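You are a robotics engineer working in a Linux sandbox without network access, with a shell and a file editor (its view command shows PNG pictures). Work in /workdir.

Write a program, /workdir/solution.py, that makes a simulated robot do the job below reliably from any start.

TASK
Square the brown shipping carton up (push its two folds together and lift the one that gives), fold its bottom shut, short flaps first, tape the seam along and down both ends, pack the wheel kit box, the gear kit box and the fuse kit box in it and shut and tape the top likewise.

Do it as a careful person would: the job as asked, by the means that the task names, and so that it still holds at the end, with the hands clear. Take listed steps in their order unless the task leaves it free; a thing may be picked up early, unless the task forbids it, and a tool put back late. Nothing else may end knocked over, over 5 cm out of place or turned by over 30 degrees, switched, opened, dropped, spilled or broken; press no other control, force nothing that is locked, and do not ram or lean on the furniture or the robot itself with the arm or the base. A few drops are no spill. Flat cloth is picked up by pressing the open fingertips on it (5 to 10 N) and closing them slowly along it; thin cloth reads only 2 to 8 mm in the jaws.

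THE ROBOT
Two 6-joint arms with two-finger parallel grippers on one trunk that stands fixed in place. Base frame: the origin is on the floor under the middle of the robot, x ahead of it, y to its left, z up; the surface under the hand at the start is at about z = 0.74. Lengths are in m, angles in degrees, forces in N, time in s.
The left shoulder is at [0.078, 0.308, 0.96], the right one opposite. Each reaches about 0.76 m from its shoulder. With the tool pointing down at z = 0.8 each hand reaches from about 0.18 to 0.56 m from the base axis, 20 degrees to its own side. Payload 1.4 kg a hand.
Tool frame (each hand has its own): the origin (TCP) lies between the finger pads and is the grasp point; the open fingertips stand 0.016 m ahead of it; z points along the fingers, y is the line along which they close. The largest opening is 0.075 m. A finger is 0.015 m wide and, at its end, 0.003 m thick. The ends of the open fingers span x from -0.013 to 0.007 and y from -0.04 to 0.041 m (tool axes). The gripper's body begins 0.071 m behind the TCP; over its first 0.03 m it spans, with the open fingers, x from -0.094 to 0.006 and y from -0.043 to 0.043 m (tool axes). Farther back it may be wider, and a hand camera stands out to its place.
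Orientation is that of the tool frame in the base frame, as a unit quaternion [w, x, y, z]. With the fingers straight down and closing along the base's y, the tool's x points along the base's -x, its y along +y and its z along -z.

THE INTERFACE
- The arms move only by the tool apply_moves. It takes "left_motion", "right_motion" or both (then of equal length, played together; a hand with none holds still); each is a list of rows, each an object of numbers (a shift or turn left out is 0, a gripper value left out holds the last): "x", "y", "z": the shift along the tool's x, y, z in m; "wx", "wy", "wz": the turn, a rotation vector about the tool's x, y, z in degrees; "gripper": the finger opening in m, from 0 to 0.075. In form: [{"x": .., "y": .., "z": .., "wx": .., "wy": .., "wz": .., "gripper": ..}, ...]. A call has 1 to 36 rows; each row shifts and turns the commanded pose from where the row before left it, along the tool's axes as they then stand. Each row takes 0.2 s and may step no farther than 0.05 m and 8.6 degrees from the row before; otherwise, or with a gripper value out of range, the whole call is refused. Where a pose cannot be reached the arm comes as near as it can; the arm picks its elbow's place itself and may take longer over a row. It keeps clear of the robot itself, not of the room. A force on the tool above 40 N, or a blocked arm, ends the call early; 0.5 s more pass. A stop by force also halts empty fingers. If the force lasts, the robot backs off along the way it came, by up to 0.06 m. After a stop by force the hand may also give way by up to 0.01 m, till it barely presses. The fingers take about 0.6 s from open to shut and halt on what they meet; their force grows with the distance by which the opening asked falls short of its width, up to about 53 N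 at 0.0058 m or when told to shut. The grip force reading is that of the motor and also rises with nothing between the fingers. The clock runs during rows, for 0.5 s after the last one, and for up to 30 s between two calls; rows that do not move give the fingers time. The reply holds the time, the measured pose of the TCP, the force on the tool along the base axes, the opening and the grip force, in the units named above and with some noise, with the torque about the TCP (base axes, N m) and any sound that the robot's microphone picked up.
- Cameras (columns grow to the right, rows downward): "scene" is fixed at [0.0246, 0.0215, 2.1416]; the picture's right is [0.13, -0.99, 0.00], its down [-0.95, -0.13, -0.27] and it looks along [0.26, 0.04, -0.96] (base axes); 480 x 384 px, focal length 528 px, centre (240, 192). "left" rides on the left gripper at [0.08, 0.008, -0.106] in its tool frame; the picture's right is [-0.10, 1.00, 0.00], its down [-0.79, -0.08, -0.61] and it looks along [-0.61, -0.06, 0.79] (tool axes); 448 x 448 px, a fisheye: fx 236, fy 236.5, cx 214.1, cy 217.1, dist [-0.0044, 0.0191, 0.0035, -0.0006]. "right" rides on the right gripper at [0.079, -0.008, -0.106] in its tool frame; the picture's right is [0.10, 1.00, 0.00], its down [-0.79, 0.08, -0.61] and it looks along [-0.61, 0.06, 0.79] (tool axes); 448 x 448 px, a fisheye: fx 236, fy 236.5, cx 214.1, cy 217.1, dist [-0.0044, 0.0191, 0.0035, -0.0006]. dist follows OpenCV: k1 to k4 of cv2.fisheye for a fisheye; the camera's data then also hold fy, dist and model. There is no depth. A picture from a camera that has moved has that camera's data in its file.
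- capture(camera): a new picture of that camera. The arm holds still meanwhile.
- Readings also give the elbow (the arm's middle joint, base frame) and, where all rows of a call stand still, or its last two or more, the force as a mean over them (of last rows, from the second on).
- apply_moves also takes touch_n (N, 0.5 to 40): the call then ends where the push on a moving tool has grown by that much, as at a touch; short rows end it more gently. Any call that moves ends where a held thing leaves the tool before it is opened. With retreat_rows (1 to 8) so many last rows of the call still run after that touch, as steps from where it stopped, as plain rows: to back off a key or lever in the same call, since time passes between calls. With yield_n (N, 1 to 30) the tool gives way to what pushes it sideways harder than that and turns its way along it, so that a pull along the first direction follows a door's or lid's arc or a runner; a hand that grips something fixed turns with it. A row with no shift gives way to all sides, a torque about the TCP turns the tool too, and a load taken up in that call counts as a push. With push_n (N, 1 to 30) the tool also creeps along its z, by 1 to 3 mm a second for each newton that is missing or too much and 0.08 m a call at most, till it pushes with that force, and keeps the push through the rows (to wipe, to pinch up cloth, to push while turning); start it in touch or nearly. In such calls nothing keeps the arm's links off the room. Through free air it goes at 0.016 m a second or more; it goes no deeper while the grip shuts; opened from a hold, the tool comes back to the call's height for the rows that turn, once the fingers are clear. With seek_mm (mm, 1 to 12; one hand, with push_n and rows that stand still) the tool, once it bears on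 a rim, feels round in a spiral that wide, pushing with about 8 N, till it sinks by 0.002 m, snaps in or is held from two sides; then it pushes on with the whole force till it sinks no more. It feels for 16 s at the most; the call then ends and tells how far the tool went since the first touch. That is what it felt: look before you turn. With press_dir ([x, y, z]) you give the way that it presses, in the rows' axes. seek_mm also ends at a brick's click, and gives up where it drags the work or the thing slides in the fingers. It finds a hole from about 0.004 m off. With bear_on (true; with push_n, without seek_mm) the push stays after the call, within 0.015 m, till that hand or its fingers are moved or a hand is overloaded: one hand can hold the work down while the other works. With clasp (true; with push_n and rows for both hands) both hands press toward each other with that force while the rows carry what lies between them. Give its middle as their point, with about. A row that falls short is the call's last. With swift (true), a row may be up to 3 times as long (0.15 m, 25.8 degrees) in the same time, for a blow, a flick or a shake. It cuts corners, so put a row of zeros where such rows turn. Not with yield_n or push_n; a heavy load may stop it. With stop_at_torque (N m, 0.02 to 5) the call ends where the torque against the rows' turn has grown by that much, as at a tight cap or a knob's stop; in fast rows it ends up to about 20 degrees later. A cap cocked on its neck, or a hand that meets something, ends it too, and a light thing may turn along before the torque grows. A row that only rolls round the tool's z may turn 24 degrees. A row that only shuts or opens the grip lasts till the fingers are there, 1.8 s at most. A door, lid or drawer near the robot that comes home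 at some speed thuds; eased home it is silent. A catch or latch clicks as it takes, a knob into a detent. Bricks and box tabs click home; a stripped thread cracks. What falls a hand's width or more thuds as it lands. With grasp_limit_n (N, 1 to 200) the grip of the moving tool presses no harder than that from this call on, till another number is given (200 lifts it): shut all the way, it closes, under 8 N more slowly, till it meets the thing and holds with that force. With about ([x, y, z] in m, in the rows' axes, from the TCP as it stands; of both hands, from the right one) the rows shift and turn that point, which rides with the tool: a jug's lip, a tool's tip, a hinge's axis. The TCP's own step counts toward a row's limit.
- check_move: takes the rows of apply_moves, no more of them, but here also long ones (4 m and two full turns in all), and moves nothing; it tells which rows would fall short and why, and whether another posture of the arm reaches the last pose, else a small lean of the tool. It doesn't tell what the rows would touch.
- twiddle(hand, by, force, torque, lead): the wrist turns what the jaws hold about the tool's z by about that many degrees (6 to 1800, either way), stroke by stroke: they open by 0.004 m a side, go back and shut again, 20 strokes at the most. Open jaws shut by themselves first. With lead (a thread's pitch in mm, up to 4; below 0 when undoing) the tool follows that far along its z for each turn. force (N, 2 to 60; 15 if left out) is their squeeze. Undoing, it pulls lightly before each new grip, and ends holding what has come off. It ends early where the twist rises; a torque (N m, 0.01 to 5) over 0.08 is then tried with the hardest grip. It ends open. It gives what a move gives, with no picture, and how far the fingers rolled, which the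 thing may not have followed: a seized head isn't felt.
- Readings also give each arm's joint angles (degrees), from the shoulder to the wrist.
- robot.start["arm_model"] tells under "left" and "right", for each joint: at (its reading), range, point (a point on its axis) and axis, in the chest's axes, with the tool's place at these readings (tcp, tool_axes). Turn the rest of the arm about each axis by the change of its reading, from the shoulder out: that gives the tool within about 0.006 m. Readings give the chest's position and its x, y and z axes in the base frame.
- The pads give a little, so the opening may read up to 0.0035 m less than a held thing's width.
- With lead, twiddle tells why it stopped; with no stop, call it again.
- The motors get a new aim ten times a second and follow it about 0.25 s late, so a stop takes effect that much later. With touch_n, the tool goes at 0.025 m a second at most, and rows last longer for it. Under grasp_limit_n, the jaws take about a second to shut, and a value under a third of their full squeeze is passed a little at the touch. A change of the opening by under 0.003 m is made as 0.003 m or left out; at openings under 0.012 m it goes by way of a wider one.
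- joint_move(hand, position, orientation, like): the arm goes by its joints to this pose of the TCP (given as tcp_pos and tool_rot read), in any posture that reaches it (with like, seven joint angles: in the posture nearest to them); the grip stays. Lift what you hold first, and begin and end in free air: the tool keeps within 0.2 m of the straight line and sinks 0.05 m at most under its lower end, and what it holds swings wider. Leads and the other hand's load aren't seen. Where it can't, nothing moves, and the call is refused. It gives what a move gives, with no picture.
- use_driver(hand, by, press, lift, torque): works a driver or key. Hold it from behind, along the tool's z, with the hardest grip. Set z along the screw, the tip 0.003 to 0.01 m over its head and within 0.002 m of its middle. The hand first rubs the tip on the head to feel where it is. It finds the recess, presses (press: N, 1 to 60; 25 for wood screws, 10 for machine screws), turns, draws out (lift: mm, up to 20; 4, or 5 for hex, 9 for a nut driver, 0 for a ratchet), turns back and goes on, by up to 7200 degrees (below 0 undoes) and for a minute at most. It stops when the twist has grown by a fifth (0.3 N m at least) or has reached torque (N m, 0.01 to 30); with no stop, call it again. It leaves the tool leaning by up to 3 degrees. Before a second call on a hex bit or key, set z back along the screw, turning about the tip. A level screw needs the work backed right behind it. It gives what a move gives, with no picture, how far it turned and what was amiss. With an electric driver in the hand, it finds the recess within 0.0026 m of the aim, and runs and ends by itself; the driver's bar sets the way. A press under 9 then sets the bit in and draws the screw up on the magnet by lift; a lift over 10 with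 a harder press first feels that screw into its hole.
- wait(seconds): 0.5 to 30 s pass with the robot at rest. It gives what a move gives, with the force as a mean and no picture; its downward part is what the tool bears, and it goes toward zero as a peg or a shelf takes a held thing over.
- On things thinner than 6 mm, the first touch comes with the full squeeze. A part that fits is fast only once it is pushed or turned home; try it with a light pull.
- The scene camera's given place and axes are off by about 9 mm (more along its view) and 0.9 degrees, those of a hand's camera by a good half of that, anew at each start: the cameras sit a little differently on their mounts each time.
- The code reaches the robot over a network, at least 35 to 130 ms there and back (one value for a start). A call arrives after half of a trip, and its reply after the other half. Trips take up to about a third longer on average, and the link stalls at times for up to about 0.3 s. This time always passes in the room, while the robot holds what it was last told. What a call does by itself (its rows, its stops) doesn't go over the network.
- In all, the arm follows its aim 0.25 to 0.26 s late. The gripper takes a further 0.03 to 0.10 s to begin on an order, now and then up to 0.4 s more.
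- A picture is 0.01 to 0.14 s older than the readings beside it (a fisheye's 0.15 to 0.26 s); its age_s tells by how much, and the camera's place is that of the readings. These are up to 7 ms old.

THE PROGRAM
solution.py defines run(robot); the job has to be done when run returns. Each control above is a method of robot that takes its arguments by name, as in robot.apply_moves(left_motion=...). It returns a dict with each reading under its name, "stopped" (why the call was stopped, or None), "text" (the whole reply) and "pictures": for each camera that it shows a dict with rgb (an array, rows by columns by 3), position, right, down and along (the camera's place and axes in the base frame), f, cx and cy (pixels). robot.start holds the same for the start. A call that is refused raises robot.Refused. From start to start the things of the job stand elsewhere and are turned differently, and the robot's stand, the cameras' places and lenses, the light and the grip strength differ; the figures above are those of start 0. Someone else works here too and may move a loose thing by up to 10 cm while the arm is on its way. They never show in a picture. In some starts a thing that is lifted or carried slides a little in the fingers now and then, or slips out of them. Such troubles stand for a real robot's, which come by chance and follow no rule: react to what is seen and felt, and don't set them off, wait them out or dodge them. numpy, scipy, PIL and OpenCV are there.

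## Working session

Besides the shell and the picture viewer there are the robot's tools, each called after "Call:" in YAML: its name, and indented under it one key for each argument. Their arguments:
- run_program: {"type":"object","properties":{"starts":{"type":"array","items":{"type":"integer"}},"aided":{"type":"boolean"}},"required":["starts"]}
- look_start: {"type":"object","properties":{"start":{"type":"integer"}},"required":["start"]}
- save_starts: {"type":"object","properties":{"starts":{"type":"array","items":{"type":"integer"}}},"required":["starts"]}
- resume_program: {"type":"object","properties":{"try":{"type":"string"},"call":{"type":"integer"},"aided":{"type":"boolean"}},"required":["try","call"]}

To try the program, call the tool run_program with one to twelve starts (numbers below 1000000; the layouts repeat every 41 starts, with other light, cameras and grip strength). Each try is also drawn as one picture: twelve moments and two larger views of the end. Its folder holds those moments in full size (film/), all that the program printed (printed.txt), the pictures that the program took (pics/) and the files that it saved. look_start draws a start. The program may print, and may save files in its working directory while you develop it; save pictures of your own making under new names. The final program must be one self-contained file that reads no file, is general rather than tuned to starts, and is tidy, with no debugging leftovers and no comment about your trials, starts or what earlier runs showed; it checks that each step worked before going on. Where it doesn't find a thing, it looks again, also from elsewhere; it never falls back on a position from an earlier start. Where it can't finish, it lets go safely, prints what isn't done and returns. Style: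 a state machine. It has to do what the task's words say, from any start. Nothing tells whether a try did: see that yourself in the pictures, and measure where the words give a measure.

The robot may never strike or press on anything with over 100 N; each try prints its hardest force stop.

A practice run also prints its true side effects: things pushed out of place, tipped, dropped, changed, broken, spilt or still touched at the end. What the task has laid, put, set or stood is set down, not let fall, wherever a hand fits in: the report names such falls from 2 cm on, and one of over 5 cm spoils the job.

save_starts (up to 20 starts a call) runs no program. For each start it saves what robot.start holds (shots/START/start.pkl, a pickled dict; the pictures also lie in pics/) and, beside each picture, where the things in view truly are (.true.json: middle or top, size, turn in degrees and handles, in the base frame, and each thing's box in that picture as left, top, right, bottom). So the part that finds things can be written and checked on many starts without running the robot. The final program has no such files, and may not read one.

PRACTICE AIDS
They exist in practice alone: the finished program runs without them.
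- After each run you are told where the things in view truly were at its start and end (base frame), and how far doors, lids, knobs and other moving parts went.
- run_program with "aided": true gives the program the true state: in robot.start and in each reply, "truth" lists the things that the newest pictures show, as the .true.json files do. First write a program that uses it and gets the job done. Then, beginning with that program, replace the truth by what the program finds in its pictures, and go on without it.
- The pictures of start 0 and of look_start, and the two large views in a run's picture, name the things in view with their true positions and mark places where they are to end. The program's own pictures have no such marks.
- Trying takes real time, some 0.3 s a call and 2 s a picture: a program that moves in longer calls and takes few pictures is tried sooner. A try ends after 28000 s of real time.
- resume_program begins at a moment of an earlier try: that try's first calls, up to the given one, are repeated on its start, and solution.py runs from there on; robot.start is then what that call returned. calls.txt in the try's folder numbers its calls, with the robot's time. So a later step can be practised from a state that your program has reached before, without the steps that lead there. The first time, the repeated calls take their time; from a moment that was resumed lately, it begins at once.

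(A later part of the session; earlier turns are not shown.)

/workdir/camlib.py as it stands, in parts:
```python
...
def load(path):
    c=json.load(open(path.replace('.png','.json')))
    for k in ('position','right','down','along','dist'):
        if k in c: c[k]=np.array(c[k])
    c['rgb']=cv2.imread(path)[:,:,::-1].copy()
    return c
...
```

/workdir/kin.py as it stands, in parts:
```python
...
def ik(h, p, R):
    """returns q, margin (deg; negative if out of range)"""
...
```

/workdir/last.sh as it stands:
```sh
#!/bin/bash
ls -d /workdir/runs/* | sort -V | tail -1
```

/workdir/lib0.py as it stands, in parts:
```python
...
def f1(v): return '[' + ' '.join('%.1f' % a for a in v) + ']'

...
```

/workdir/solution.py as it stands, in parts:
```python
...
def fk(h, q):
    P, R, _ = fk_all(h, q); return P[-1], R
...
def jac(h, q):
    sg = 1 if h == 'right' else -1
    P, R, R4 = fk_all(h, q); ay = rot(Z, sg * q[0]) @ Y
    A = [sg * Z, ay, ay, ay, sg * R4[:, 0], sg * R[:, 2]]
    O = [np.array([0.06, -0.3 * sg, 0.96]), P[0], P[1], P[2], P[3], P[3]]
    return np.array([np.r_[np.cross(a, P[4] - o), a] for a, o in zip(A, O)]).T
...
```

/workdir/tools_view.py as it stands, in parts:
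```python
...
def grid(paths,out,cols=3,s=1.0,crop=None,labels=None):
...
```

```bash
cd /workdir && cat exp/e23.py && echo ---- && cat exp/e24.py && ls runs | tail -8 && cat runs/031_start32/calls.txt | tail -30 && cat geo.py
```

```text
def run(robot):
    g = Rig(robot)
    r = g.cap('scene'); c, u = boxframe(r)
    def pinch(c, u, dz=0):
        v = np.cross(u, Z); return pt_cmd('left', c - 0.077 * v + 0.05 * u + (0.10 + dz) * Z, down(az(-u), 40), (0, 0, 0))
    g.go(right=([0.36, -0.38, 1.03], down(50, 25)), left=pinch(c, u, 0.07), lg=0.05)
    g.go(left=pinch(c, u), step=0.015)
    g.grip('left', 0.0, grasp_limit_n=15)
    c1, u1 = np.array([0.42, -0.09, c[2]]), rot(Z, 132) @ X
    g.go(left=pinch(c1, u1, 0.006), step=0.01, turn=3)
    g.go(left=pinch(c1, u1), lg=0.0)
    g.grip('left', 0.04, grasp_limit_n=200)
    g.go(left=pinch(c1, u1, 0.07))
    r = g.cap('scene'); walls(r)
    if abs(az(boxframe(r)[1]) - 130) > 12: return
    def sides(r):
        c, u = boxframe(r); v = np.cross(u, Z)
        return Side('left', c + 0.077 * v + 0.051 * Z + 0.01 * u, v, -u, 45, 8), Flap('right', c - 0.077 * v + 0.051 * Z, -v, 45)
    L, R = sides(r)
    g.go(left=L(-0.04, 0.12), lg=0.0)
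    g.go(right=R(-0.05, 0.1), rg=0.055)
    L, R = sides(crease(g, R, L, 1.5))
    L, R = sides(crease(g, L, R, 1.5))
    g.cap('left')
----
def run(robot):
    g = Rig(robot)
    r = g.cap('scene'); walls(r)
    def ends(r, a=35, b=35):
        c, u = boxframe(r); return Flap('left', c + 0.111 * u + 0.047 * Z, u, a), Flap('right', c - 0.111 * u + 0.047 * Z, -u, b)
    L, R = ends(r)
    both = lambda *a: dict(left=L(*a), right=R(*a))
    def fl():
        r = g.cap('scene'); log('   t%.1f' % g.last['time'], [part(r, h + ' bottom flap')['now'] for h in ('left', 'right')]); return r
    chain(g, [both(0.01, 0.075)], step=0.02, show=False)
    for hold in (0, 0, 0, 10, 30):
        chain(g, [both(0.045, 0.045, 1, 1), both(0.058, 0.0, 0, 4), both(0.052, -0.018, -1, 4)], step=0.015, show=False)
        fl()
        if hold: g.last = robot.wait(seconds=hold); fl()
        chain(g, [both(0.058, 0), both(0.05, 0.055)], step=0.015, show=False)
        fl()
    g.last = robot.wait(seconds=10); r = fl()
    for a, b in ((8, 38), (38, 8)):
        L, R = ends(r)
        chain(g, [both(0.058, 0.0, 0, 4), both(0.045, -0.035, -1, 4)], step=0.015, show=False)
        L, R = ends(r, a, b)
        chain(g, [both(0.035, -0.04, -3, 3)], step=0.015); fl()
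        chain(g, [both(0.02, -0.04, -5, 2)], step=0.015); fl()
        chain(g, [both(0.01, -0.04, -7, 2)], step=0.015); fl()
        L, R = ends(r)
        chain(g, [both(0.045, -0.035), both(0.058, 0), both(0.05, 0.055)], step=0.015, show=False)
        r = fl()
    chain(g, [both(0.0, 0.1)], step=0.02)
    walls(g.cap('scene'))
028_start32
029_start32
030_start32
031_start32
032_start16
032_start25
032_start32
032_start7
95 180.4 s capture
96 181.5 s apply_moves
97 181.6 s capture
98 182.6 s apply_moves
99 182.7 s capture
100 186.1 s apply_moves
101 186.2 s capture
102 187.8 s apply_moves
103 187.8 s capture
104 190.3 s apply_moves
105 191.9 s apply_moves
106 196.0 s apply_moves
107 199.0 s apply_moves
108 199.9 s apply_moves
109 200.9 s apply_moves
110 202.1 s apply_moves
111 202.2 s capture
112 204.2 s apply_moves
113 206.3 s apply_moves
114 208.4 s apply_moves
115 215.0 s apply_moves
116 215.1 s capture
117 217.1 s apply_moves
118 217.2 s capture
119 219.1 s apply_moves
120 225.7 s apply_moves
121 225.8 s capture
122 228.0 s apply_moves
123 228.1 s capture
124 228.2 s capture
from kin import *
def hand_pts(w):
    P=[]
    for s in (-1,1):
        P+=[(-0.003,s*(w/2+0.002),0.010,0.005),(0.003,s*(w/2+0.012),-0.03,0.004),(-0.03,s*(w/2+0.012),-0.03,0.004),(0.003,s*(w/2+0.026),-0.068,0.004),(-0.075,s*(w/2+0.026),-0.068,0.004)]
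        P+=[(x,s*0.045,z,0.004) for x in (-0.09,0.002) for z in (-0.075,-0.098)]
    P+=[(-0.044,0,-0.125,0.032),(-0.044,0,-0.167,0.042),(0.08,0,-0.112,0.02),(0.03,0,-0.112,0.01)]
    return np.array(P)
def arm_pts(h,p,R,w=0.075):
    H=hand_pts(w); q,m=ik(h,p,R); J,_,_=fk_all(h,q)
    pts=np.c_[p+H[:,:3]@R.T,H[:,3]]
    A=[np.r_[J[2],0.042]]+[np.r_[J[1]+(J[2]-J[1])*t,0.035] for t in (0,0.33,0.66)]
    return np.vstack([pts,A]),q,m
def boxd(P,c,half,R=np.eye(3)):
    d=np.abs((P[:,:3]-c)@R)-half
    return np.linalg.norm(np.maximum(d,0),axis=1)+np.minimum(d.max(1),0)-P[:,3]
def room(W):
    x,y=W
    def B(x0,x1,y0,y1,z0,z1): return (np.array([x0+x1,y0+y1,z0+z1])/2,np.array([x1-x0,y1-y0,z1-z0])/2,np.eye(3))
    Rl=rot(Z,3.4)@rot(Y,20)
    return dict(table=B(x-0.2,x+0.5,y-0.875,y+0.1,0.6,0.74),kits=B(x-0.115,x+0.12,y-0.05,y+0.05,0.7,0.79),bench=B(x-0.2,x+0.5,y+0.14,y+0.8,0.6,0.885),
      leaflet=(np.array([x+0.178,y-0.157,0.74])+Rl@np.array([0.02,0,0.14]),np.array([0.02,0.21,0.142]),Rl),gun=B(x-0.15,x+0.24,y-0.82,y-0.61,0.7,0.80),slab=B(-0.3,0.16,-0.45,0.45,0.85,0.91))
def clear(P,obs):
    d={k:boxd(P,*v).min() for k,v in obs.items()}; k=min(d,key=d.get); return d[k],k
WS=[(0.375,0.285),(0.375,0.235),(0.425,0.135),(0.425,0.285),(0.475,0.085),(0.475,0.185),(0.475,0.285),(0.525,0.085),(0.525,0.235),(0.575,0.135)]
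```

View /workdir/runs/031_start32/film.png

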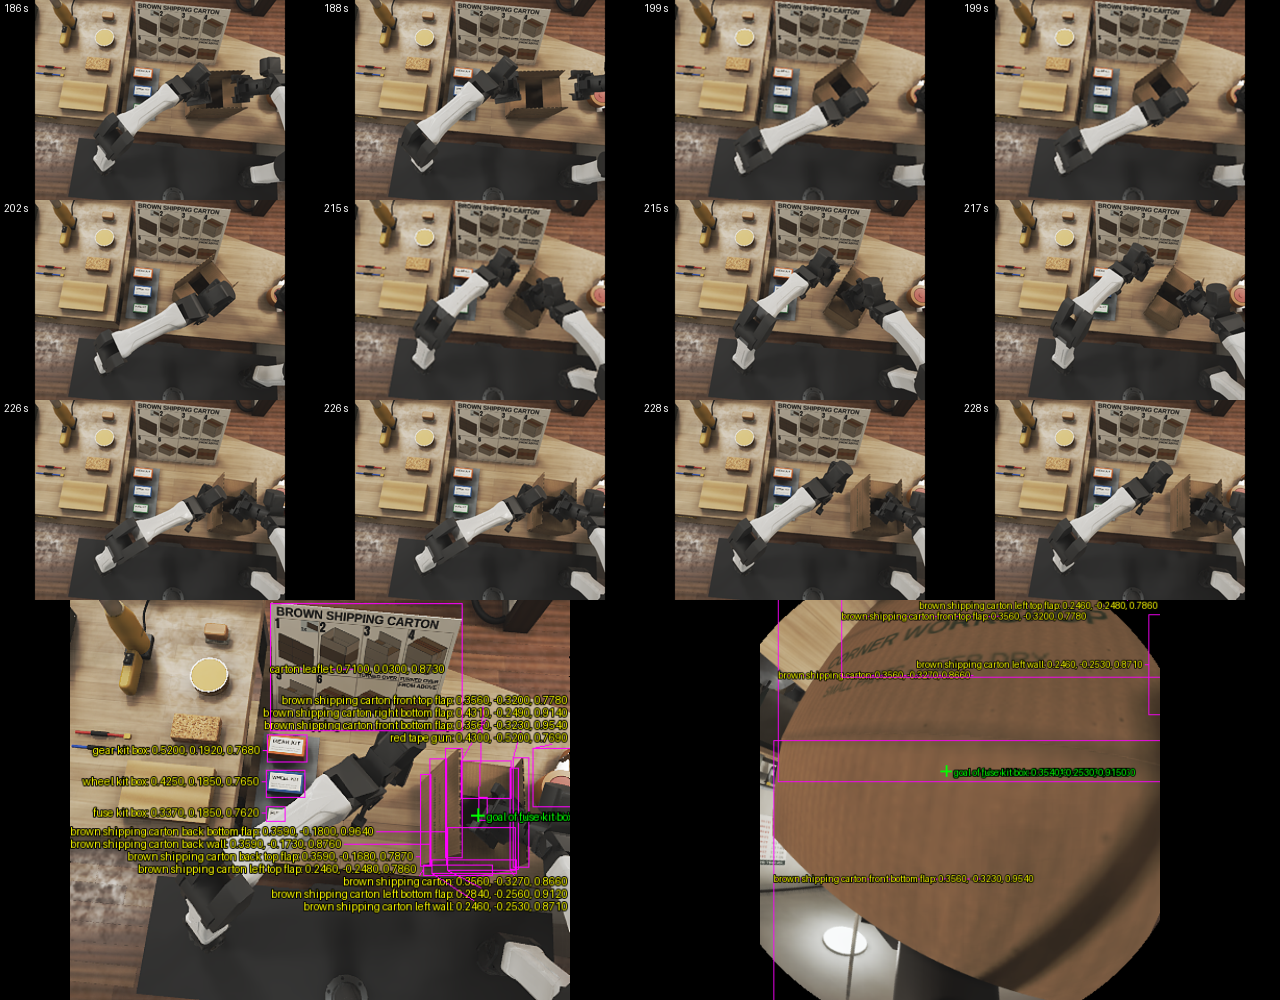

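```bash
cd /workdir && ls v | head -50; cat exp/e4.py; echo ----; cat exp/e8.py; echo ----; cat t_cal.py; cat exp/e25.py
```

```text
a.png
b.png
c.png
def run(robot):
    g = Rig(robot)
    c = np.array([0.493, -0.562, 0.769]); Rg = rot(Z, 19)
    hp = c + Rg @ np.array([-0.05, -0.017, 0]); R = Rg @ down(180, -20)
    g.go(left=([0.45, 0.1, 0.95], down(-80, 40)))
    jgo(g, 'right', hp + [0, 0, 0.10], R, grip=0.06)
    settle(g, 'right', hp + [0, 0, 0.10], R)
    g.cap('right')
    g.go(right=(hp + [0, 0, -0.003], R), step=0.02)
    settle(g, 'right', hp + [0, 0, -0.003], R)
    g.grip('right', 0.0)
    g.go(right=(hp + [0, 0, 0.13], R), step=0.02)
    truth(g.cap('right'), 'tape')
    pull = 150; u = rot(Z, pull) @ X; C = np.array([0.55, -0.25, 0.765]); gp = ((0.19, -0.0335, 0), 20, True)
    jgo(g, 'right', *gun_pose(C - 0.06 * u + 0.10 * Z, pull, 35, *gp))
    truth(g.cap('right'), 'tape')
    g.go(left=([0.54, 0.0, 0.85], down(-80, 45)))
    gun_path(g, 'right', [(C - 0.06 * u + 0.10 * Z, 35), (C - 0.06 * u + 0.04 * Z, 35)], pull, gp)
    truth(g.cap('left'), 'tape')
    gun_path(g, 'right', [(C - 0.06 * u + 0.04 * Z, 35), (C - 0.06 * u - 0.02 * Z, 35)], pull, gp)
    truth(g.cap('left'), 'tape')
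    gun_path(g, 'right', [(C - 0.06 * u - 0.02 * Z, 35), (C + 0.04 * u - 0.02 * Z, 35)], pull, gp)
    truth(g.cap('left'), '')
    gun_path(g, 'right', [(C + 0.04 * u - 0.02 * Z, 35), (C + 0.04 * u - 0.01 * Z, 70)], pull, gp)
    truth(g.cap('left'), 'tape')
    gun_path(g, 'right', [(C + 0.04 * u - 0.01 * Z, 70), (C + 0.04 * u - 0.00 * Z, 110)], pull, gp)
    truth(g.cap('left'), 'tape')
    gun_path(g, 'right', [(C + 0.04 * u - 0.00 * Z, 110), (C + 0.04 * u + 0.05 * Z, 100)], pull, gp)
    truth(g.cap('left'), 'tape')
    g.cap('scene')
----
def run(robot):
    g = Rig(robot)
    g.cmd['right'] = (np.array([0.493, -0.562, 0.769]) + rot(Z, 19) @ np.array([-0.05, -0.017, 0]) + 0.13 * Z, rot(Z, 19) @ down(180, -20))
    pull = 135; u = rot(Z, pull) @ X; C = np.array([0.54, -0.28, 0.765]); gp = ((0.19, -0.0335, 0), 20, True); O = 0 * Z; F = 8 * Z
    jgo(g, 'right', *gun_cmd('right', C - 0.07 * u + 0.05 * Z, pull, 45, gp, O))
    g.go(left=([0.54, -0.02, 0.85], down(-75, 35)))
    K = [(C - 0.07 * u + 0.05 * Z, 45, O, 0), (C - 0.07 * u, 45, F, 0), (C - 0.05 * u, 45, F, 4), (C - 0.03 * u, 45, F, 8), (C - 0.01 * u, 65, F, 4), (C + 0.01 * u, 85, F, 4), (C + 0.03 * u, 105, F, 4), (C + 0.05 * u, 120, F, 4), (C + 0.06 * u + 0.04 * Z, 90, O, 0)]
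    for a, b in zip(K, K[1:]):
        if not gun_keys(g, 'right', [a, b], pull, gp): break
        truth(g.cap('left'), 'tape')
    g.cap('scene')
----
from kin import *
import json,glob,sys
for f in sorted(glob.glob('runs/*/cal.json')):
    D=json.load(open(f))
    for h in ('left','right'):
        d=[x for x in D if x['h']==h]
        q1=np.array([x['q1'] for x in d]); q0=np.array([x['q0'] for x in d]); q=np.array([np.delete(x['q'],2) for x in d])
        e=q-q1; dq=q1-q0; line=[]
        for j in range(6):
            ok=np.abs(dq[:,j])>3
            A=np.c_[np.ones(len(d)),-np.sign(dq[:,j])][ok]; c=np.linalg.lstsq(A,e[ok,j],rcond=None)[0]
            line.append('b%5.2f f%5.2f s%4.2f'%(c[0],c[1],(e[ok,j]-A@c).std()))
        print(f[5:16],h[0],' | '.join(line))
def run(robot):
    g = Rig(robot); rng = np.random.default_rng(1); out = []
    def rnd(h):
        s = 1 if h == 'left' else -1
        while True:
            p = np.array([rng.uniform(0.3, 0.5), s * rng.uniform(0.12, 0.2) if h == 'left' else -rng.uniform(0.12, 0.5), rng.uniform(0.98, 1.05) if h == 'left' else rng.uniform(0.88, 1.05)])
            R = down(az(p - SH[h]) + rng.uniform(-40, 40), rng.uniform(0, 45), rng.uniform(-25, 25))
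            q, m = ik(h, p, R)
            if m > 8: return q
    Q = {h: ik(h, *g.cmd[h])[0] for h in SH}
    for k in range(12):
        base = {h: rnd(h) for h in SH}
        for j in range(4):
            T = {h: base[h] + (rng.choice([-1, 1], 6) * rng.uniform(0.5, 3, 6) if j else 0) for h in SH}
            n = max(2, math.ceil(max(np.abs(T[h] - Q[h]).sum() for h in SH) / 6))
            g.play({h: [fk(h, Q[h] + (T[h] - Q[h]) * i / n) for i in range(1, n + 1)] for h in SH}, show=False)
            for h in SH: out.append(dict(h=h, q0=Q[h].tolist(), q1=T[h].tolist(), q=g.last[h + '_joint angles'], p=g.last[h + '_tcp_pos'], r=g.last[h + '_tool_rot'], F=g.last[h + '_force'], n=n))
            Q = T
    json.dump(out, open('cal.json', 'w'))
```

```bash
cd /workdir && ls runs/*/pics | grep -c png; python3 - <<'E'
from tools_view import *
import inspect,tools_view
print(inspect.getsource(tools_view))
E
ls runs/00[1-6]*/pics; cat camlib.py
```

```text
305
import sys, cv2, numpy as np
def up(path, out, s=3, crop=None):
    im=cv2.imread(path)
    if crop: im=im[crop[1]:crop[3],crop[0]:crop[2]]
    cv2.imwrite(out, cv2.resize(im,None,fx=s,fy=s,interpolation=cv2.INTER_CUBIC))
def grid(paths,out,cols=3,s=1.0,crop=None,labels=None):
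    ims=[]
    for i,p in enumerate(paths):
        im=cv2.imread(p) if isinstance(p,str) else p
        if crop: im=im[crop[1]:crop[3],crop[0]:crop[2]]
        im=cv2.resize(im,None,fx=s,fy=s,interpolation=cv2.INTER_CUBIC if s>1 else cv2.INTER_AREA)
        l=labels[i] if labels else (p[-22:] if isinstance(p,str) else str(i))
        cv2.putText(im,str(l),(3,14),0,0.45,(0,0,0),3);cv2.putText(im,str(l),(3,14),0,0.45,(0,255,255),1)
        ims.append(im)
    h=max(i.shape[0] for i in ims); w=max(i.shape[1] for i in ims)
    rows=(len(ims)+cols-1)//cols
    G=np.zeros((rows*h,cols*w,3),np.uint8)
    for i,im in enumerate(ims):
        r,c=divmod(i,cols); G[r*h:r*h+im.shape[0],c*w:c*w+im.shape[1]]=im
    cv2.imwrite(out,G)

runs/004_start4/pics:
000_left.json
000_left.png
000_right.json
000_right.png
000_scene.json
000_scene.png

runs/005_start4/pics:
000_left.json
000_left.png
000_right.json
000_right.png
000_scene.json
000_scene.png
004_right.json
004_right.png
007_right.json
007_right.png
009_right.json
009_right.png
010_scene.json
010_scene.png

runs/006_start4/pics:
000_left.json
000_left.png
000_right.json
000_right.png
000_scene.json
000_scene.png
005_right.json
005_right.png
010_right.json
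010_right.png
013_right.json
013_right.png
015_right.json
015_right.png
018_left.json
018_left.png
020_left.json
020_left.png
022_left.json
022_left.png
023_scene.json
023_scene.png
import numpy as np, json, cv2
from scipy.spatial.transform import Rotation as Rot
def load(path):
    c=json.load(open(path.replace('.png','.json')))
    for k in ('position','right','down','along','dist'):
        if k in c: c[k]=np.array(c[k])
    c['rgb']=cv2.imread(path)[:,:,::-1].copy()
    return c
def axes(c): return np.column_stack([c['right'],c['down'],c['along']])
def project(c,P,R=None,t=None):
    R=axes(c) if R is None else R; t=c['position'] if t is None else t
    q=(np.asarray(P,float)-t)@R
    if c.get('model')=='fisheye':
        r=np.hypot(q[...,0],q[...,1]); th=np.arctan2(r,q[...,2]); k=c['dist']
        d=th*(1+k[0]*th**2+k[1]*th**4+k[2]*th**6+k[3]*th**8)/np.maximum(r,1e-9)
        return np.stack([c['cx']+c['f']*q[...,0]*d,c['cy']+c['fy']*q[...,1]*d],-1)
    return np.stack([c['cx']+c['f']*q[...,0]/q[...,2],c['cy']+c['f']*q[...,1]/q[...,2]],-1)
def ray(c,uv,R=None):
    R=axes(c) if R is None else R
    uv=np.asarray(uv,float); x=(uv[...,0]-c['cx'])/c['f']; y=(uv[...,1]-c['cy'])/c.get('fy',c['f'])
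    if c.get('model')=='fisheye':
        d=np.hypot(x,y); th=d.copy(); k=c['dist']
        for _ in range(12): th=d/(1+k[0]*th**2+k[1]*th**4+k[2]*th**6+k[3]*th**8)
        s=np.sin(th)/np.maximum(d,1e-9); v=np.stack([x*s,y*s,np.cos(th)],-1)
    else:
        v=np.stack([x,y,np.ones_like(x)],-1); v/=np.linalg.norm(v,axis=-1,keepdims=True)
    return v@R.T
def onplane(c,uv,z,R=None,t=None):
    t=c['position'] if t is None else t
    v=ray(c,uv,R); return t+v*((z-t[2])/v[...,2])[...,None]
def topview(c,z,x0,x1,y0,y1,res=0.001,R=None,t=None,gridstep=0.05,label=True):
    xs=np.arange(x1,x0,-res); ys=np.arange(y1,y0,-res)
    P=np.stack(list(np.meshgrid(xs,ys,indexing='ij'))+[np.full((len(xs),len(ys)),z)],-1)
    uv=project(c,P,R,t).astype(np.float32)
    im=cv2.remap(c['rgb'][:,:,::-1],uv[...,0],uv[...,1],cv2.INTER_CUBIC)
    if gridstep:
        for x in np.arange(np.ceil(x0/gridstep)*gridstep,x1,gridstep):
            for y in np.arange(np.ceil(y0/gridstep)*gridstep,y1,gridstep):
                cv2.drawMarker(im,(int(round((y1-y)/res)),int(round((x1-x)/res))),(255,0,0),cv2.MARKER_CROSS,5,1)
            cv2.putText(im,'%.2f'%x,(0,int((x1-x)/res)+4),0,0.35,(0,255,255),1)
        for y in np.arange(np.ceil(y0/gridstep)*gridstep,y1,gridstep):
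            cv2.putText(im,'%.2f'%y,(int((y1-y)/res)-14,10),0,0.35,(0,255,255),1)
    return im
```

```bash
cd /workdir && python3 - <<'E'
from tools_view import *
d='runs/006_start4/pics/'
grid([d+x for x in ['005_right.png','010_right.png','015_right.png','018_left.png','020_left.png','022_left.png']],'v/a.png',3,1.0)
E
```

```text
(no output)
```

View /workdir/v/a.png

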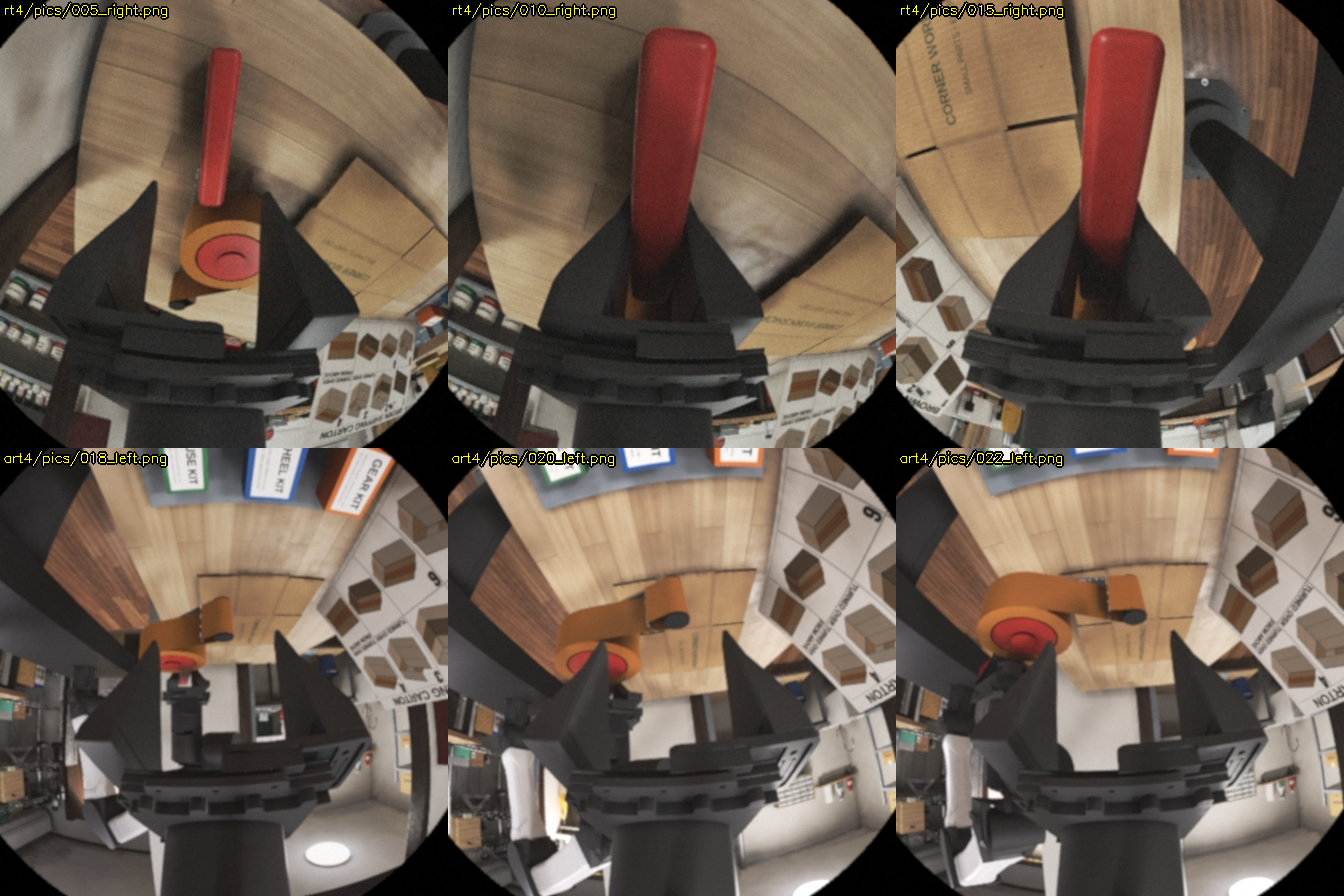

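```bash
cd /workdir && cut -c1-170 runs/031_start32/log.txt; ls runs/031_start32; tail -3 runs/029_start32/log.txt | cut -c1-170; python3 - <<'E'
import json
from kin import *
for r in ('029','031'):
    D=[json.loads(l) for l in open(f'runs/{r}_start32/data.jsonl')]
    for d in (D[-4:] if r=='029' else D[:12]):
        q,_=ik(d['h'],np.array(d['cp']),np.array(d['cR']))
        print(r,d['h'],d['t'],f1(np.delete(d['q'],2)-q))
E
```

```text
t190.3 l p[0.3224 -0.0984 1.0523] e[2.4 7.3 16.3] er[-1.4 -2.3 -0.3] F[-4.8 6.6 -5.0] T[-0.01, -0.13, 0.01] g0.0495/0 q[52, 21, 69, 51, 71, -25] 
t190.3 r p[0.3672 -0.3785 1.0232] e[7.2 1.5 -6.8] er[1.6 0.6 2.6] F[1.2 -0.2 -1.6] T[0.01, -0.1, 0.02] g0.0551/0 q[-20, 7, 87, 79, 65, -71] 
t191.9 l p[0.3210 -0.0992 0.9845] e[1.0 6.5 18.5] er[-0.3 -0.9 0.0] F[1.8 -2.1 3.2] T[0.09, -0.01, -0.03] g0.0495/0 q[52, 21, 85, 38, 71, -25] 
t196.0 l p[0.3223 -0.1020 0.9858] e[2.3 3.7 19.8] er[-1.1 -1.4 -0.1] F[0.3 -0.5 1.8] T[0.14, -0.04, 0.04] g0.0030/17 q[52, 21, 85, 37, 71, -25] 
t199.0 l p[0.3317 -0.1058 0.9857] e[2.4 -1.4 13.7] er[-1.6 -1.3 -2.0] F[2.4 -1.7 0.8] T[-0.01, -0.06, -0.13] g0.0030/18 q[57, 20, 88, 31, 95, 6] 
t199.9 l p[0.3320 -0.1055 0.9853] e[2.7 -1.1 19.3] er[-1.7 -1.4 -1.0] F[4.2 -5.3 4.5] T[0.24, 0.1, -0.15] g0.0030/17 q[57, 20, 88, 31, 96, 6] 
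t200.9 l p[0.3314 -0.1044 0.9827] e[2.1 -0.0 16.7] er[-1.5 -1.0 -0.9] F[2.5 -3.1 1.3] T[0.05, 0.08, -0.09] g0.0399/0 q[57, 20, 88, 31, 96, 7] 
t202.1 l p[0.3328 -0.1065 1.0522] e[3.5 -2.1 16.2] er[-3.0 -2.0 -0.9] F[-0.3 4.1 -3.4] T[-0.06, -0.04, -0.06] g0.0399/0 q[57, 20, 73, 44, 96, 7] 
       Bb=-0.5 Bt=1.1 Bw=92.6 C [0.366, -0.145, 0.866] y-46.0 t90 Fb=1.4 Ft=0.4 Lb=96.9 Lt=1.0 Lw=87.4 Rb=95.3 Rw=87.4
t204.2 l p[0.5000 0.0104 1.0661] e[0.4 3.1 17.9] er[-1.2 -2.0 1.2] F[-7.9 4.5 -5.2] T[-0.02, -0.02, 0.04] g0.0000/40 q[28, 29, 59, 47, 73, -6] 
t206.3 r p[0.3158 -0.1987 1.0252] e[-0.4 -2.7 4.0] er[0.3 1.5 1.9] F[3.3 -1.3 3.6] T[0.02, 0.1, 0.06] g0.0551/0 q[14, -27, 123, 44, 70, -26] 
t208.4 r p[0.3301 -0.1846 0.9930] e[-0.6 -2.4 9.8] er[1.1 0.3 0.7] F[0.7 -2.4 2.5] T[-0.01, 0.07, 0.07] g0.0551/0 q[17, -25, 130, 32, 73, -22] 
t208.4 l p[0.4901 0.0033 0.9439] e[-2.3 2.9 15.7] er[-0.6 0.3 -0.6] F[3.8 -1.2 1.6] T[0.03, 0.08, -0.06] g0.0000/40 q[29, 28, 86, 23, 72, -7] 
t215.0 r p[0.3810 -0.1258 0.9157] e[3.9 3.1 14.6] er[1.8 -0.8 0.8] F[0.6 -0.6 3.5] T[0.0, 0.07, 0.04] g0.0551/0 q[25, -2, 128, 14, 78, -16] 
t215.0 l p[0.4574 -0.0322 0.9332] e[-5.6 -5.3 5.6] er[-1.0 1.1 -1.0] F[4.4 -4.4 -0.8] T[0.01, 0.17, -0.01] g0.0000/40 q[35, 28, 90, 20, 72, -3] 
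       Bb=1.0 Bt=-0.4 Bw=92.6 C [0.359, -0.21, 0.866] y-27.0 t90 Fb=16.5 Ft=0.7 Lb=107.6 Lt=1.0 Lw=87.4 Rb=95.2 Rt=-0.0 Rw=87.4
t217.1 r p[0.3563 -0.1648 1.0016] e[11.1 3.7 10.4] er[1.4 -1.3 -0.3] F[2.9 2.3 2.6] T[0.0, -0.07, -0.07] g0.0551/0 q[20, -20, 125, 29, 76, -19] 
t217.1 l p[0.4798 -0.0062 0.9341] e[-5.3 0.3 5.9] er[-0.5 0.3 0.2] F[-5.1 2.1 -2.5] T[-0.01, 0.01, 0.09] g0.0000/40 q[31, 28, 89, 20, 73, -5] 
       Bb=1.0 Bt=-0.4 Bw=92.6 C [0.356, -0.214, 0.866] y-27.0 t90 Fb=15.7 Ft=0.7 Lb=97.0 Lt=1.0 Lw=87.4 Rb=95.2 Rt=-0.0 Rw=87.4
t219.1 l p[0.4286 -0.0380 0.9962] e[1.8 -2.7 6.0] er[-1.4 -0.6 -2.5] F[0.4 -1.0 -1.8] T[-0.06, -0.13, -0.05] g0.0000/40 q[42, 18, 90, 25, 93, 15] 
t219.1 r p[0.3434 -0.2602 0.9328] e[9.1 0.7 11.6] er[0.6 -0.4 -2.0] F[0.1 2.0 2.7] T[0.02, -0.03, -0.07] g0.0551/0 q[-6, -18, 138, 30, 52, -61] 
t225.7 l p[0.3605 -0.1081 0.9228] e[-3.4 -5.1 29.0] er[-2.5 -0.9 -1.1] F[-0.3 -0.2 3.2] T[0.03, 0.11, -0.04] g0.0000/40 q[55, 28, 90, 24, 101, 25] 
t225.7 r p[0.3549 -0.2255 0.9334] e[4.6 4.8 9.0] er[1.4 -1.2 1.6] F[-1.7 1.8 0.5] T[0.01, -0.09, 0.03] g0.0551/0 q[0, -16, 138, 24, 52, -57] 
       Bb=1.4 Bt=-0.4 Bw=92.6 C [0.359, -0.309, 0.866] y-1.0 t90 Fb=14.0 Ft=1.6 Lb=97.0 Lt=1.0 Lw=87.4 Rb=95.1 Rt=-0.0 Rw=87.4
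t228.0 l p[0.4219 -0.0579 1.0119] e[4.2 -4.8 13.7] er[-1.8 -1.6 0.6] F[4.4 -5.0 1.6] T[-0.09, -0.06, 0.03] g0.0000/40 q[46, 19, 85, 28, 98, 19] 
t228.0 r p[0.3482 -0.2518 0.9267] e[9.4 0.2 5.5] er[0.3 -0.5 -0.0] F[4.6 2.0 0.1] T[-0.07, -0.01, -0.06] g0.0551/0 q[-4, -16, 138, 28, 52, -61] 
       Bb=1.4 Bt=-0.4 Bw=92.6 C [0.356, -0.327, 0.866] y1.0 t86 Fb=14.0 Ft=1.6 Lb=97.6 Lt=1.0 Lw=87.4 Rb=95.1 Rt=-0.0 Rw=87.4
calls.txt
data.jsonl
film
film.png
log.txt
pics
printed.txt
solution.py
t187.8 l p[0.3782 0.0021 1.0096] e[-6.2 4.0 -10.7] er[1.2 1.3 -0.2] F[-0.6 -0.4 -4.1] T[0.02, -0.09, 0.06] g0.0545/0 q[40, 16, 83, 51, 73, -40] 
t187.8 r p[0.4173 -0.2669 1.0206] e[-0.4 -4.4 0.4] er[-0.9 -0.9 -0.0] F[-6.8 2.4 -4.8] T[-0.09, -0.08, -0.06] g0.0551/0 q[-5, 10, 86, 77, 54, -105] 
       Bb=-0.5 Bt=1.4 Bw=92.7 C [0.326, -0.152, 0.866] y-83.0 t90 Fb=-1.4 Ft=-0.1 Lb=105.4 Lt=1.0 Lw=87.3 Rb=105.4 Rt=-0.0 Rw=87.3
029 left 182.6 [3.5 -2.1 -1.7 -13.1 -6.2 3.5]
029 right 182.6 [3.2 0.1 -1.4 -1.5 -11.0 3.0]
029 left 187.8 [0.1 -0.3 2.1 -0.1 0.1 -0.1]
029 right 187.8 [-0.2 -0.9 0.8 -0.7 0.9 -0.4]
031 left 190.3 [-0.6 -2.7 0.8 -0.3 0.2 -1.3]
031 right 190.3 [0.0 2.8 -1.3 0.8 -1.6 -2.4]
031 left 191.9 [-0.5 -1.9 -1.3 2.7 0.1 -0.7]
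031 left 196.0 [-0.5 -1.9 -1.2 1.7 0.0 -0.7]
031 left 199.0 [-0.4 -1.4 -0.1 -0.8 -1.3 -2.0]
031 left 199.9 [-0.4 -1.5 -1.2 0.4 -0.8 -1.2]
031 left 200.9 [-0.4 -1.5 -0.8 0.3 -0.7 -0.9]
031 left 202.1 [-0.4 -2.0 0.7 -2.4 -0.8 -0.9]
031 left 204.2 [-0.1 -2.2 0.6 -1.0 0.7 0.9]
031 right 206.3 [-1.9 1.6 -2.5 3.1 -3.0 -2.5]
031 right 208.4 [-1.6 -0.3 -1.9 2.4 -2.3 -1.0]
031 left 208.4 [-0.6 -1.4 -1.4 2.9 -1.3 -0.4]
```

```bash
cd /workdir && head -3 runs/031_start32/calls.txt && mkdir -p old && cp lib0.py lib1.py build.sh old/ && cat > core.py <<'E'
import math

import cv2
import numpy as np
from scipy import ndimage, optimize
from scipy.spatial.transform import Rotation

# ---------------------------------------------------------------- geometry

X, Y, Z = np.eye(3)
DOWN = np.diag([-1.0, 1.0, -1.0])
HANDS = ('left', 'right')
SIDE = {'left': 1, 'right': -1}


def unit(v):
    v = np.asarray(v, float)
    return v / np.linalg.norm(v)


def rot(axis, degrees):
    return Rotation.from_rotvec(unit(axis) * math.radians(degrees)).as_matrix()


def rotvec(R):
    return np.degrees(Rotation.from_matrix(R).as_rotvec())


def heading(degrees):
    return np.array([math.cos(math.radians(degrees)), math.sin(math.radians(degrees)), 0.0])


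def azimuth(v):
    return math.degrees(math.atan2(v[1], v[0]))


def wrap(degrees, period=360):
    return (degrees + period / 2) % period - period / 2


def down(yaw=0.0, pitch=0.0, side=0.0):
    """Fingers down, then leaning to the left by side and forward by pitch, then turned by yaw."""
    return rot(Z, yaw) @ rot(Y, -pitch) @ rot(X, side) @ DOWN


# ---------------------------------------------------------------- the arms

JOINT_RANGE = np.array([[-148, 148], [-88, 118], [24, 175], [-88, 88], [2, 178], [-118, 118]], float)
UPPER_ARM, FOREARM, FOREARM_BEND, WRIST = 0.264, 0.25224, 13.76, 0.0738
HAND = np.array([0.044, 0.0, 0.1667])
STIFFNESS = np.array([70.0, 68.0, 65.0, 13.0, 12.0, 10.0])
FRICTION = np.array([0.36, 0.95, 0.95, 1.05, 0.85, 0.82])
SAG = np.array([0.0, 0.0, 0.25, 0.0, 0.0, 0.0])


def shoulder(hand):
    return np.array([0.06, 0.3 * SIDE[hand], 0.96])


def links(hand, q):
    """Joint places, joint axes and the tool's pose at the joint angles q."""
    s = -SIDE[hand]
    R = rot(Z, s * q[0])
    across = R[:, 1]
    points = [shoulder(hand), shoulder(hand) + 0.02 * R[:, 0]]
    for angle, bend, length in zip(q[1:4], (0, FOREARM_BEND, 0), (UPPER_ARM, FOREARM, WRIST)):
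        R = R @ rot(Y, angle)
        points.append(points[-1] + length * (R @ rot(Y, -bend))[:, 2])
    tool = R @ rot(X, s * (q[4] - 90)) @ rot(Z, s * q[5])
    axes = [s * Z, across, across, across, s * R[:, 0], s * tool[:, 2]]
    return points + points[-1:], axes, points[-1] + tool @ HAND, tool


def forward(hand, q):
    return links(hand, q)[2:]


def inverse(hand, p, R):
    """Joint angles for a tool pose, and by how many degrees they stay within their ranges."""
    s = -SIDE[hand]
    w = p - R @ HAND - shoulder(hand)
    yaw = azimuth(w)
    pitch, a, b = Rotation.from_matrix(rot(Z, -yaw) @ R).as_euler('YXZ', degrees=True)
    if pitch < -30:
        pitch += 360
    out = math.hypot(w[0], w[1]) - 0.02 - WRIST * math.sin(math.radians(pitch))
    up = w[2] - WRIST * math.cos(math.radians(pitch))
    span = math.hypot(out, up)
    bend = math.acos(np.clip((span ** 2 - UPPER_ARM ** 2 - FOREARM ** 2) / (2 * UPPER_ARM * FOREARM), -1, 1))
    lift = math.atan2(out, up) - math.atan2(FOREARM * math.sin(bend), UPPER_ARM + FOREARM * math.cos(bend))
    q = np.array([s * yaw, math.degrees(lift), math.degrees(bend) + FOREARM_BEND, 0.0, 90 + s * a, s * b])
    q[3] = pitch - q[1] - q[2]
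    margin = min((q - JOINT_RANGE[:, 0]).min(), (JOINT_RANGE[:, 1] - q).min(), (UPPER_ARM + FOREARM - span) * 1000)
    return q, margin


def jacobian(hand, q):
    points, axes, p, _ = links(hand, q)
    return np.array([np.r_[np.cross(a, p - o), a] for a, o in zip(axes, points)]).T


class Goal:
    """Where the tool is to rest, and the wrench (about the TCP) that it is to bear there."""

    def __init__(self, p, R, wrench=None):
        self.p, self.R = np.asarray(p, float), R
        self.wrench = np.zeros(6) if wrench is None else wrench

    def loaded(self, point, force):
        return Goal(self.p, self.R, self.wrench + np.r_[force, np.cross(point - self.p, force)])

    def shifted(self, by):
        return Goal(self.p + by, self.R, self.wrench)

    def free(self):
        return Goal(self.p, self.R)

    def toward(self, other, t):
        turn = Rotation.from_rotvec(t * Rotation.from_matrix(self.R.T @ other.R).as_rotvec()).as_matrix()
        return Goal(self.p + t * (other.p - self.p), self.R @ turn, self.wrench + t * (other.wrench - self.wrench))


def touch(point, R, local=(0, 0, 0.016), force=(0, 0, 0)):
    """The goal at which the tool's own point `local` lies at `point` and bears `force` there."""
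    point = np.asarray(point, float)
    return Goal(point - R @ np.asarray(local, float), R).loaded(point, np.asarray(force, float))


class Trouble(Exception):
    """A step did not go as planned."""


class Rig:
    """Moves the soft arms to goals: each command is led by the joints' friction and by their give under the load."""

    def __init__(self, robot):
        self.robot, self.reading = robot, robot.start
        self.goal, self.sent, self.joints, self.drag, self.opening = {}, {}, {}, {}, {}
        for hand in HANDS:
            self.rebase(hand)
            self.opening[hand] = self.reading[hand + '_grip_width']

    def pose(self, hand):
        w, x, y, z = self.reading[hand + '_tool_rot']
        return Goal(self.reading[hand + '_tcp_pos'], Rotation.from_quat([x, y, z, w]).as_matrix())

    def point(self, hand, local=(0, 0, 0.016)):
        pose = self.pose(hand)
        return pose.p + pose.R @ np.asarray(local, float)

    def rebase(self, hand, pose=None):
        pose = pose or self.pose(hand)
        self.goal[hand], self.sent[hand] = pose, pose
        self.joints[hand], self.drag[hand] = inverse(hand, pose.p, pose.R)[0], np.zeros(6)

    def resync(self, hand, goal):
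        """Go to an absolute pose, so that the robot's command is known again."""
        x, y, z, w = Rotation.from_matrix(goal.R).as_quat()
        self.reading = self.robot.joint_move(hand=hand, position=goal.p.tolist(), orientation=[w, x, y, z])
        self.rebase(hand, goal.free())

    def waypoints(self, keys, step, turn, arc):
        path = []
        for key in keys:
            here = path[-1] if path else {hand: self.goal[hand] for hand in key}
            rows = max(max(np.linalg.norm(key[h].p - here[h].p) / step,
                           np.linalg.norm(rotvec(here[h].R.T @ key[h].R)) / turn,
                           np.linalg.norm(key[h].wrench[:3] - here[h].wrench[:3]) / 2.0) for h in key)
            if arc:
                ends = {h: [inverse(h, g.p, g.R)[0] for g in (here[h], key[h])] for h in key}
                rows = max(rows, max(np.abs(b - a).max() / turn for a, b in ends.values()))
            rows = max(1, math.ceil(rows))
            for i in range(1, rows + 1):
                row = {h: here[h].toward(key[h], i / rows) for h in key}
                if arc and i < rows:
                    row = {h: Goal(*forward(h, a + (b - a) * i / rows), row[h].wrench) for h, (a, b) in ends.items()}
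                path.append(row)
        return path

    def commands(self, hand, goals):
        """For each goal: the commanded pose, the joint angles before friction and the friction's direction."""
        joints, drag, out = self.joints[hand], self.drag[hand], []
        for goal in goals:
            q, margin = inverse(hand, goal.p, goal.R)
            if margin < -4:
                raise Trouble('the %s hand cannot reach %s' % (hand, np.round(goal.p, 3)))
            q = q - np.degrees(jacobian(hand, q).T @ goal.wrench / STIFFNESS)
            drag = np.clip(drag + (q - joints) / 0.25, -1, 1)
            joints = q
            out.append((Goal(*forward(hand, q + FRICTION * drag - SAG)), joints, drag, goal))
        return out

    def move(self, *keys, step=0.025, turn=6.0, arc=False, grip=None, rest=0, **options):
        """Play the keys ({hand: Goal}) one after the other. False if the robot stopped on the way."""
        self.opening.update(grip or {})
        path = self.waypoints(keys, step, turn, arc)
        path += path[-1:] * rest
        plans = {hand: self.commands(hand, [row[hand] for row in path]) for hand in path[0]}
        rows, last = [], {hand: self.sent[hand] for hand in plans}
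        for i in range(len(path)):
            parts = math.ceil(max(max(np.linalg.norm(plan[i][0].p - last[h].p) / 0.048,
                                      np.linalg.norm(rotvec(last[h].R.T @ plan[i][0].R)) / 8.3, 1)
                                  for h, plan in plans.items()))
            for k in range(1, parts + 1):
                rows.append({h: (last[h].toward(plan[i][0], k / parts),) + plan[i][1:] for h, plan in plans.items()})
            last = {hand: plan[i][0] for hand, plan in plans.items()}
        calls = math.ceil(len(rows) / 36)
        size = math.ceil(len(rows) / calls)
        return all(self.play(rows[i:i + size], options) for i in range(0, len(rows), size))

    def play(self, rows, options):
        motion = {}
        for hand in rows[0]:
            poses = [self.sent[hand]] + [row[hand][0] for row in rows]
            motion[hand + '_motion'] = [
                dict(zip(('x', 'y', 'z', 'wx', 'wy', 'wz', 'gripper'),
                         map(float, (*a.R.T @ (b.p - a.p), *rotvec(a.R.T @ b.R), self.opening[hand]))))
                for a, b in zip(poses, poses[1:])]
        self.reading = self.robot.apply_moves(**motion, **options)
        for hand, state in rows[-1].items():
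            self.sent[hand], self.joints[hand], self.drag[hand], self.goal[hand] = state
            if self.reading['stopped']:
                self.rebase(hand)
        return not self.reading['stopped']

    def grip(self, hand, opening, **options):
        self.opening[hand] = opening
        self.reading = self.robot.apply_moves(**{hand + '_motion': [{'gripper': opening}]}, **options)
        return self.reading[hand + '_grip_width']

    def wait(self, seconds):
        self.reading = self.robot.wait(seconds=seconds)
E
cat > dev.py <<'E'

# ---------------------------------------------------------------- development only
import pickle, base64, json
_LOG = []
def log(*a):
    if not _LOG: _LOG.append(open('log.txt', 'w'))
    print(*a, file=_LOG[0], flush=True)
def f3(v): return '[' + ' '.join('%.4f' % a for a in v) + ']'
def f1(v): return '[' + ' '.join('%.1f' % a for a in v) + ']'
def f0(v): return '[' + ' '.join('%.0f' % a for a in v) + ']'
class Counted:
    def __init__(s, robot, n=0):
        s.robot, s.n, s.start, s.Refused = robot, n, robot.start, robot.Refused
    def __getattr__(s, name):
        f = getattr(s.robot, name)
        def call(**k):
            s.n += 1
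            r = f(**k)
            extra = [l for l in r['text'].split('\n') if l and not l.startswith(('time', 'left_', 'right_', 'chest', 'left joints', 'right joints'))]
            if extra and name != 'capture': log('   >>', extra)
            return r
        return call
QUIET = [False]
def show(g, hands):
    if QUIET[0] and not g.reading['stopped']: return
    for h in hands:
        P, G = g.pose(h), g.goal[h]
        log('#%d t%.0f %s p%s e%s er%s F%s g%.1f q%s %s' % (g.robot.n, g.reading['time'], h[0], f3(P.p), f0((P.p - G.p) * 1000), f1(rotvec(P.R @ G.R.T)), f0(g.reading[h + '_force']), 1000 * g.reading[h + '_grip_width'], f0(np.delete(g.reading[h + '_joint angles'], 2)), g.reading['stopped'] or ''))
_play = Rig.play
def _logged(g, rows, options):
    ok = _play(g, rows, options); show(g, rows[0]); return ok
Rig.play = _logged
def save(g, name, memory=None):
    st = {k: v for k, v in g.__dict__.items() if k != 'robot'}
    st['reading'] = {k: v for k, v in g.reading.items() if k not in ('pictures', 'truth')}
    for k in ('goal', 'sent'): st[k] = {h: (v.p, v.R, v.wrench) for h, v in st[k].items()}
    pickle.dump(dict(rig=st, n=g.robot.n, memory=memory, name=name), open('ck_%s.pkl' % name, 'wb'))
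    log('== checkpoint', name, 'call', g.robot.n)
def rig(robot):
    if not CHECKPOINT: return Rig(Counted(robot)), None
    ck = pickle.loads(base64.b64decode(CHECKPOINT)); g = Rig.__new__(Rig); g.__dict__.update(ck['rig'])
    for k in ('goal', 'sent'): setattr(g, k, {h: Goal(*v) for h, v in ck['rig'][k].items()})
    g.robot = Counted(robot, ck['n']); return g, ck['memory']
def cap(g, cam='scene'): return g.robot.capture(camera=cam)
def find(rep, name):
    for t in rep.get('truth', []):
        if t['name'] == name: return t
def part(rep, name): return find(rep, ('brown shipping carton ' + name).strip())
def walls(rep):
    c = find(rep, 'brown shipping carton'); out = []
    for t in rep.get('truth', []):
        if 'carton' in t['name'] and 'now' in t:
            w = t['name'].split()[3:]
            out.append('%s%s=%.0f' % (w[0][0].upper(), w[1][0], t['now']))
    log('      ', 'C %s y%s t%s' % (c['centre'], c['yaw'], c['tilt']) if c else '', ' '.join(sorted(out)))
    return rep
def boxframe(rep):
    l, r = part(rep, 'left wall'), part(rep, 'right wall')
    l, r = np.array(l['centre']), np.array(r['centre'])
    return (l + r) / 2, unit((l - r) * [1, 1, 0])
E
cat > build.sh <<'E'
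#!/bin/bash
# usage: build.sh exp/file.py [runs/xxx/ck_name.pkl]
(cat core.py dev.py; if [ -n "$2" ]; then echo "CHECKPOINT = '$(base64 -w0 $2)'"; else echo "CHECKPOINT = None"; fi; cat $1) > solution.py
python3 -c "import ast;ast.parse(open('solution.py').read())"
[ -n "$2" ] && python3 -c "import pickle;print('call',pickle.load(open('$2','rb'))['n'])"; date
E
cat > lg.sh <<'E'
#!/bin/bash
cat ${RUN:-$(./last.sh)}/log.txt | tail -${1:-200}
E
python3 - <<'E'
import sys; sys.path.insert(0,'/workdir')
import core, kin, numpy as np, time
q=np.array([10,20,80,30,70,-20.])
for h in ('left','right'):
    print(core.forward(h,q)[0]-kin.fk(h,q)[0], np.abs(core.jacobian(h,q)-kin.jac(h,q)).max(), core.inverse(h,*core.forward(h,q)))
t=time.time()
for i in range(100): core.inverse('left',*core.forward('left',q)); core.jacobian('left',q)
print((time.time()-t)*10,'ms per row')
E
```

```text
1 4.2 s apply_moves
2 6.6 s apply_moves
3 9.4 s apply_moves
[0. 0. 0.] 0.0 (array([ 10.,  20.,  80.,  30.,  70., -20.]), np.float64(56.00000000000003))
[0. 0. 0.] 0.0 (array([ 10.,  20.,  80.,  30.,  70., -20.]), np.float64(56.00000000000003))
0.456545352935791 ms per row
```

```bash
cd /workdir && cat > exp/common.py <<'E'
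def facing(h, p, n, lean, tilt):
    t = np.cross(Z, n); k = np.dot(unit((p - shoulder(h)) * [1, 1, 0]), t)
    return rot(n, tilt * k) @ down(azimuth(-n), lean)
class Flap:
    def __init__(s, h, H, n, lean=35, tilt=14):
        s.h, s.H, s.n = h, H, n; s.R = facing(h, H, n, lean, tilt)
    def __call__(s, d, z, F=0.0, Fz=0.0):
        return touch(s.H + z * Z + (0.003 - d) * s.n, s.R, (-0.01, 0, 0.016), F * s.n + Fz * Z)
class Side(Flap):
    def __init__(s, h, H, n, along, pitch=45, roll=0):
        s.h, s.H, s.n = h, H, n; s.R = rot(np.cross(Z, n), roll) @ down(azimuth(along), pitch)
    def __call__(s, d, z, F=0.0, Fz=0.0):
        return touch(s.H + z * Z + (0.006 - d) * s.n, s.R, (0, 0, 0.016), F * s.n + Fz * Z)
def crease(g, A, B, k=1.0, zb=0.0, z0=0.058, hold=0):
    g.move({A.h: A(-0.03, z0), B.h: B(-0.03, zb)}, step=0.02)
    K = [(0, z0, 1.5, 0), (0.02, z0, 4, 0), (0.04, z0 - 0.003, 7, 0), (0.05, 0.042, 4.5, 2), (0.06, 0.026, 3, 3), (0.06, 0.006, 1, 4)]
    g.move(*[{A.h: A(d, z, k * F, k * Fz), B.h: B(0, zb, k * F)} for d, z, F, Fz in K], step=0.01)
    if hold: g.wait(hold)
    walls(cap(g))
    g.move({A.h: A(0.045, 0.05), B.h: B(0, zb)}, {A.h: A(-0.01, 0.07), B.h: B(-0.02, zb)}, step=0.02)
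    return walls(cap(g))
E
cat > exp/e26.py <<'E'
def run(robot):
    g, _ = rig(robot); g.robot.n = 110
    r = walls(cap(g))
    def sides(r):
        c, u = boxframe(r); v = np.cross(u, Z)
        return Side('left', c + 0.077 * v + 0.051 * Z + 0.01 * u, v, -u, 45, 8), Flap('right', c - 0.077 * v + 0.051 * Z, -v, 45)
    L, R = sides(r)
    g.resync('left', g.pose('left').shifted(0.01 * Z)); show(g, ['left'])
    g.resync('right', g.pose('right').shifted(0.01 * Z)); show(g, ['right'])
    g.move(dict(left=L(-0.04, 0.12)), grip=dict(left=0.0))
    g.move(dict(right=R(-0.05, 0.1)), grip=dict(right=0.055))
    save(g, 'yawed')
    L, R = sides(crease(g, R, L, 1.5, hold=4))
    save(g, 'front')
    L, R = sides(crease(g, L, R, 1.5, hold=4))
    g.move(dict(left=L(-0.02, 0.12), right=R(-0.03, 0.1)))
    save(g, 'back')
    cap(g, 'left'); cap(g, 'right')
E
cat exp/common.py exp/e26.py > /tmp/x.py; ./build.sh /tmp/x.py
```

```text
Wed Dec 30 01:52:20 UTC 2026
```

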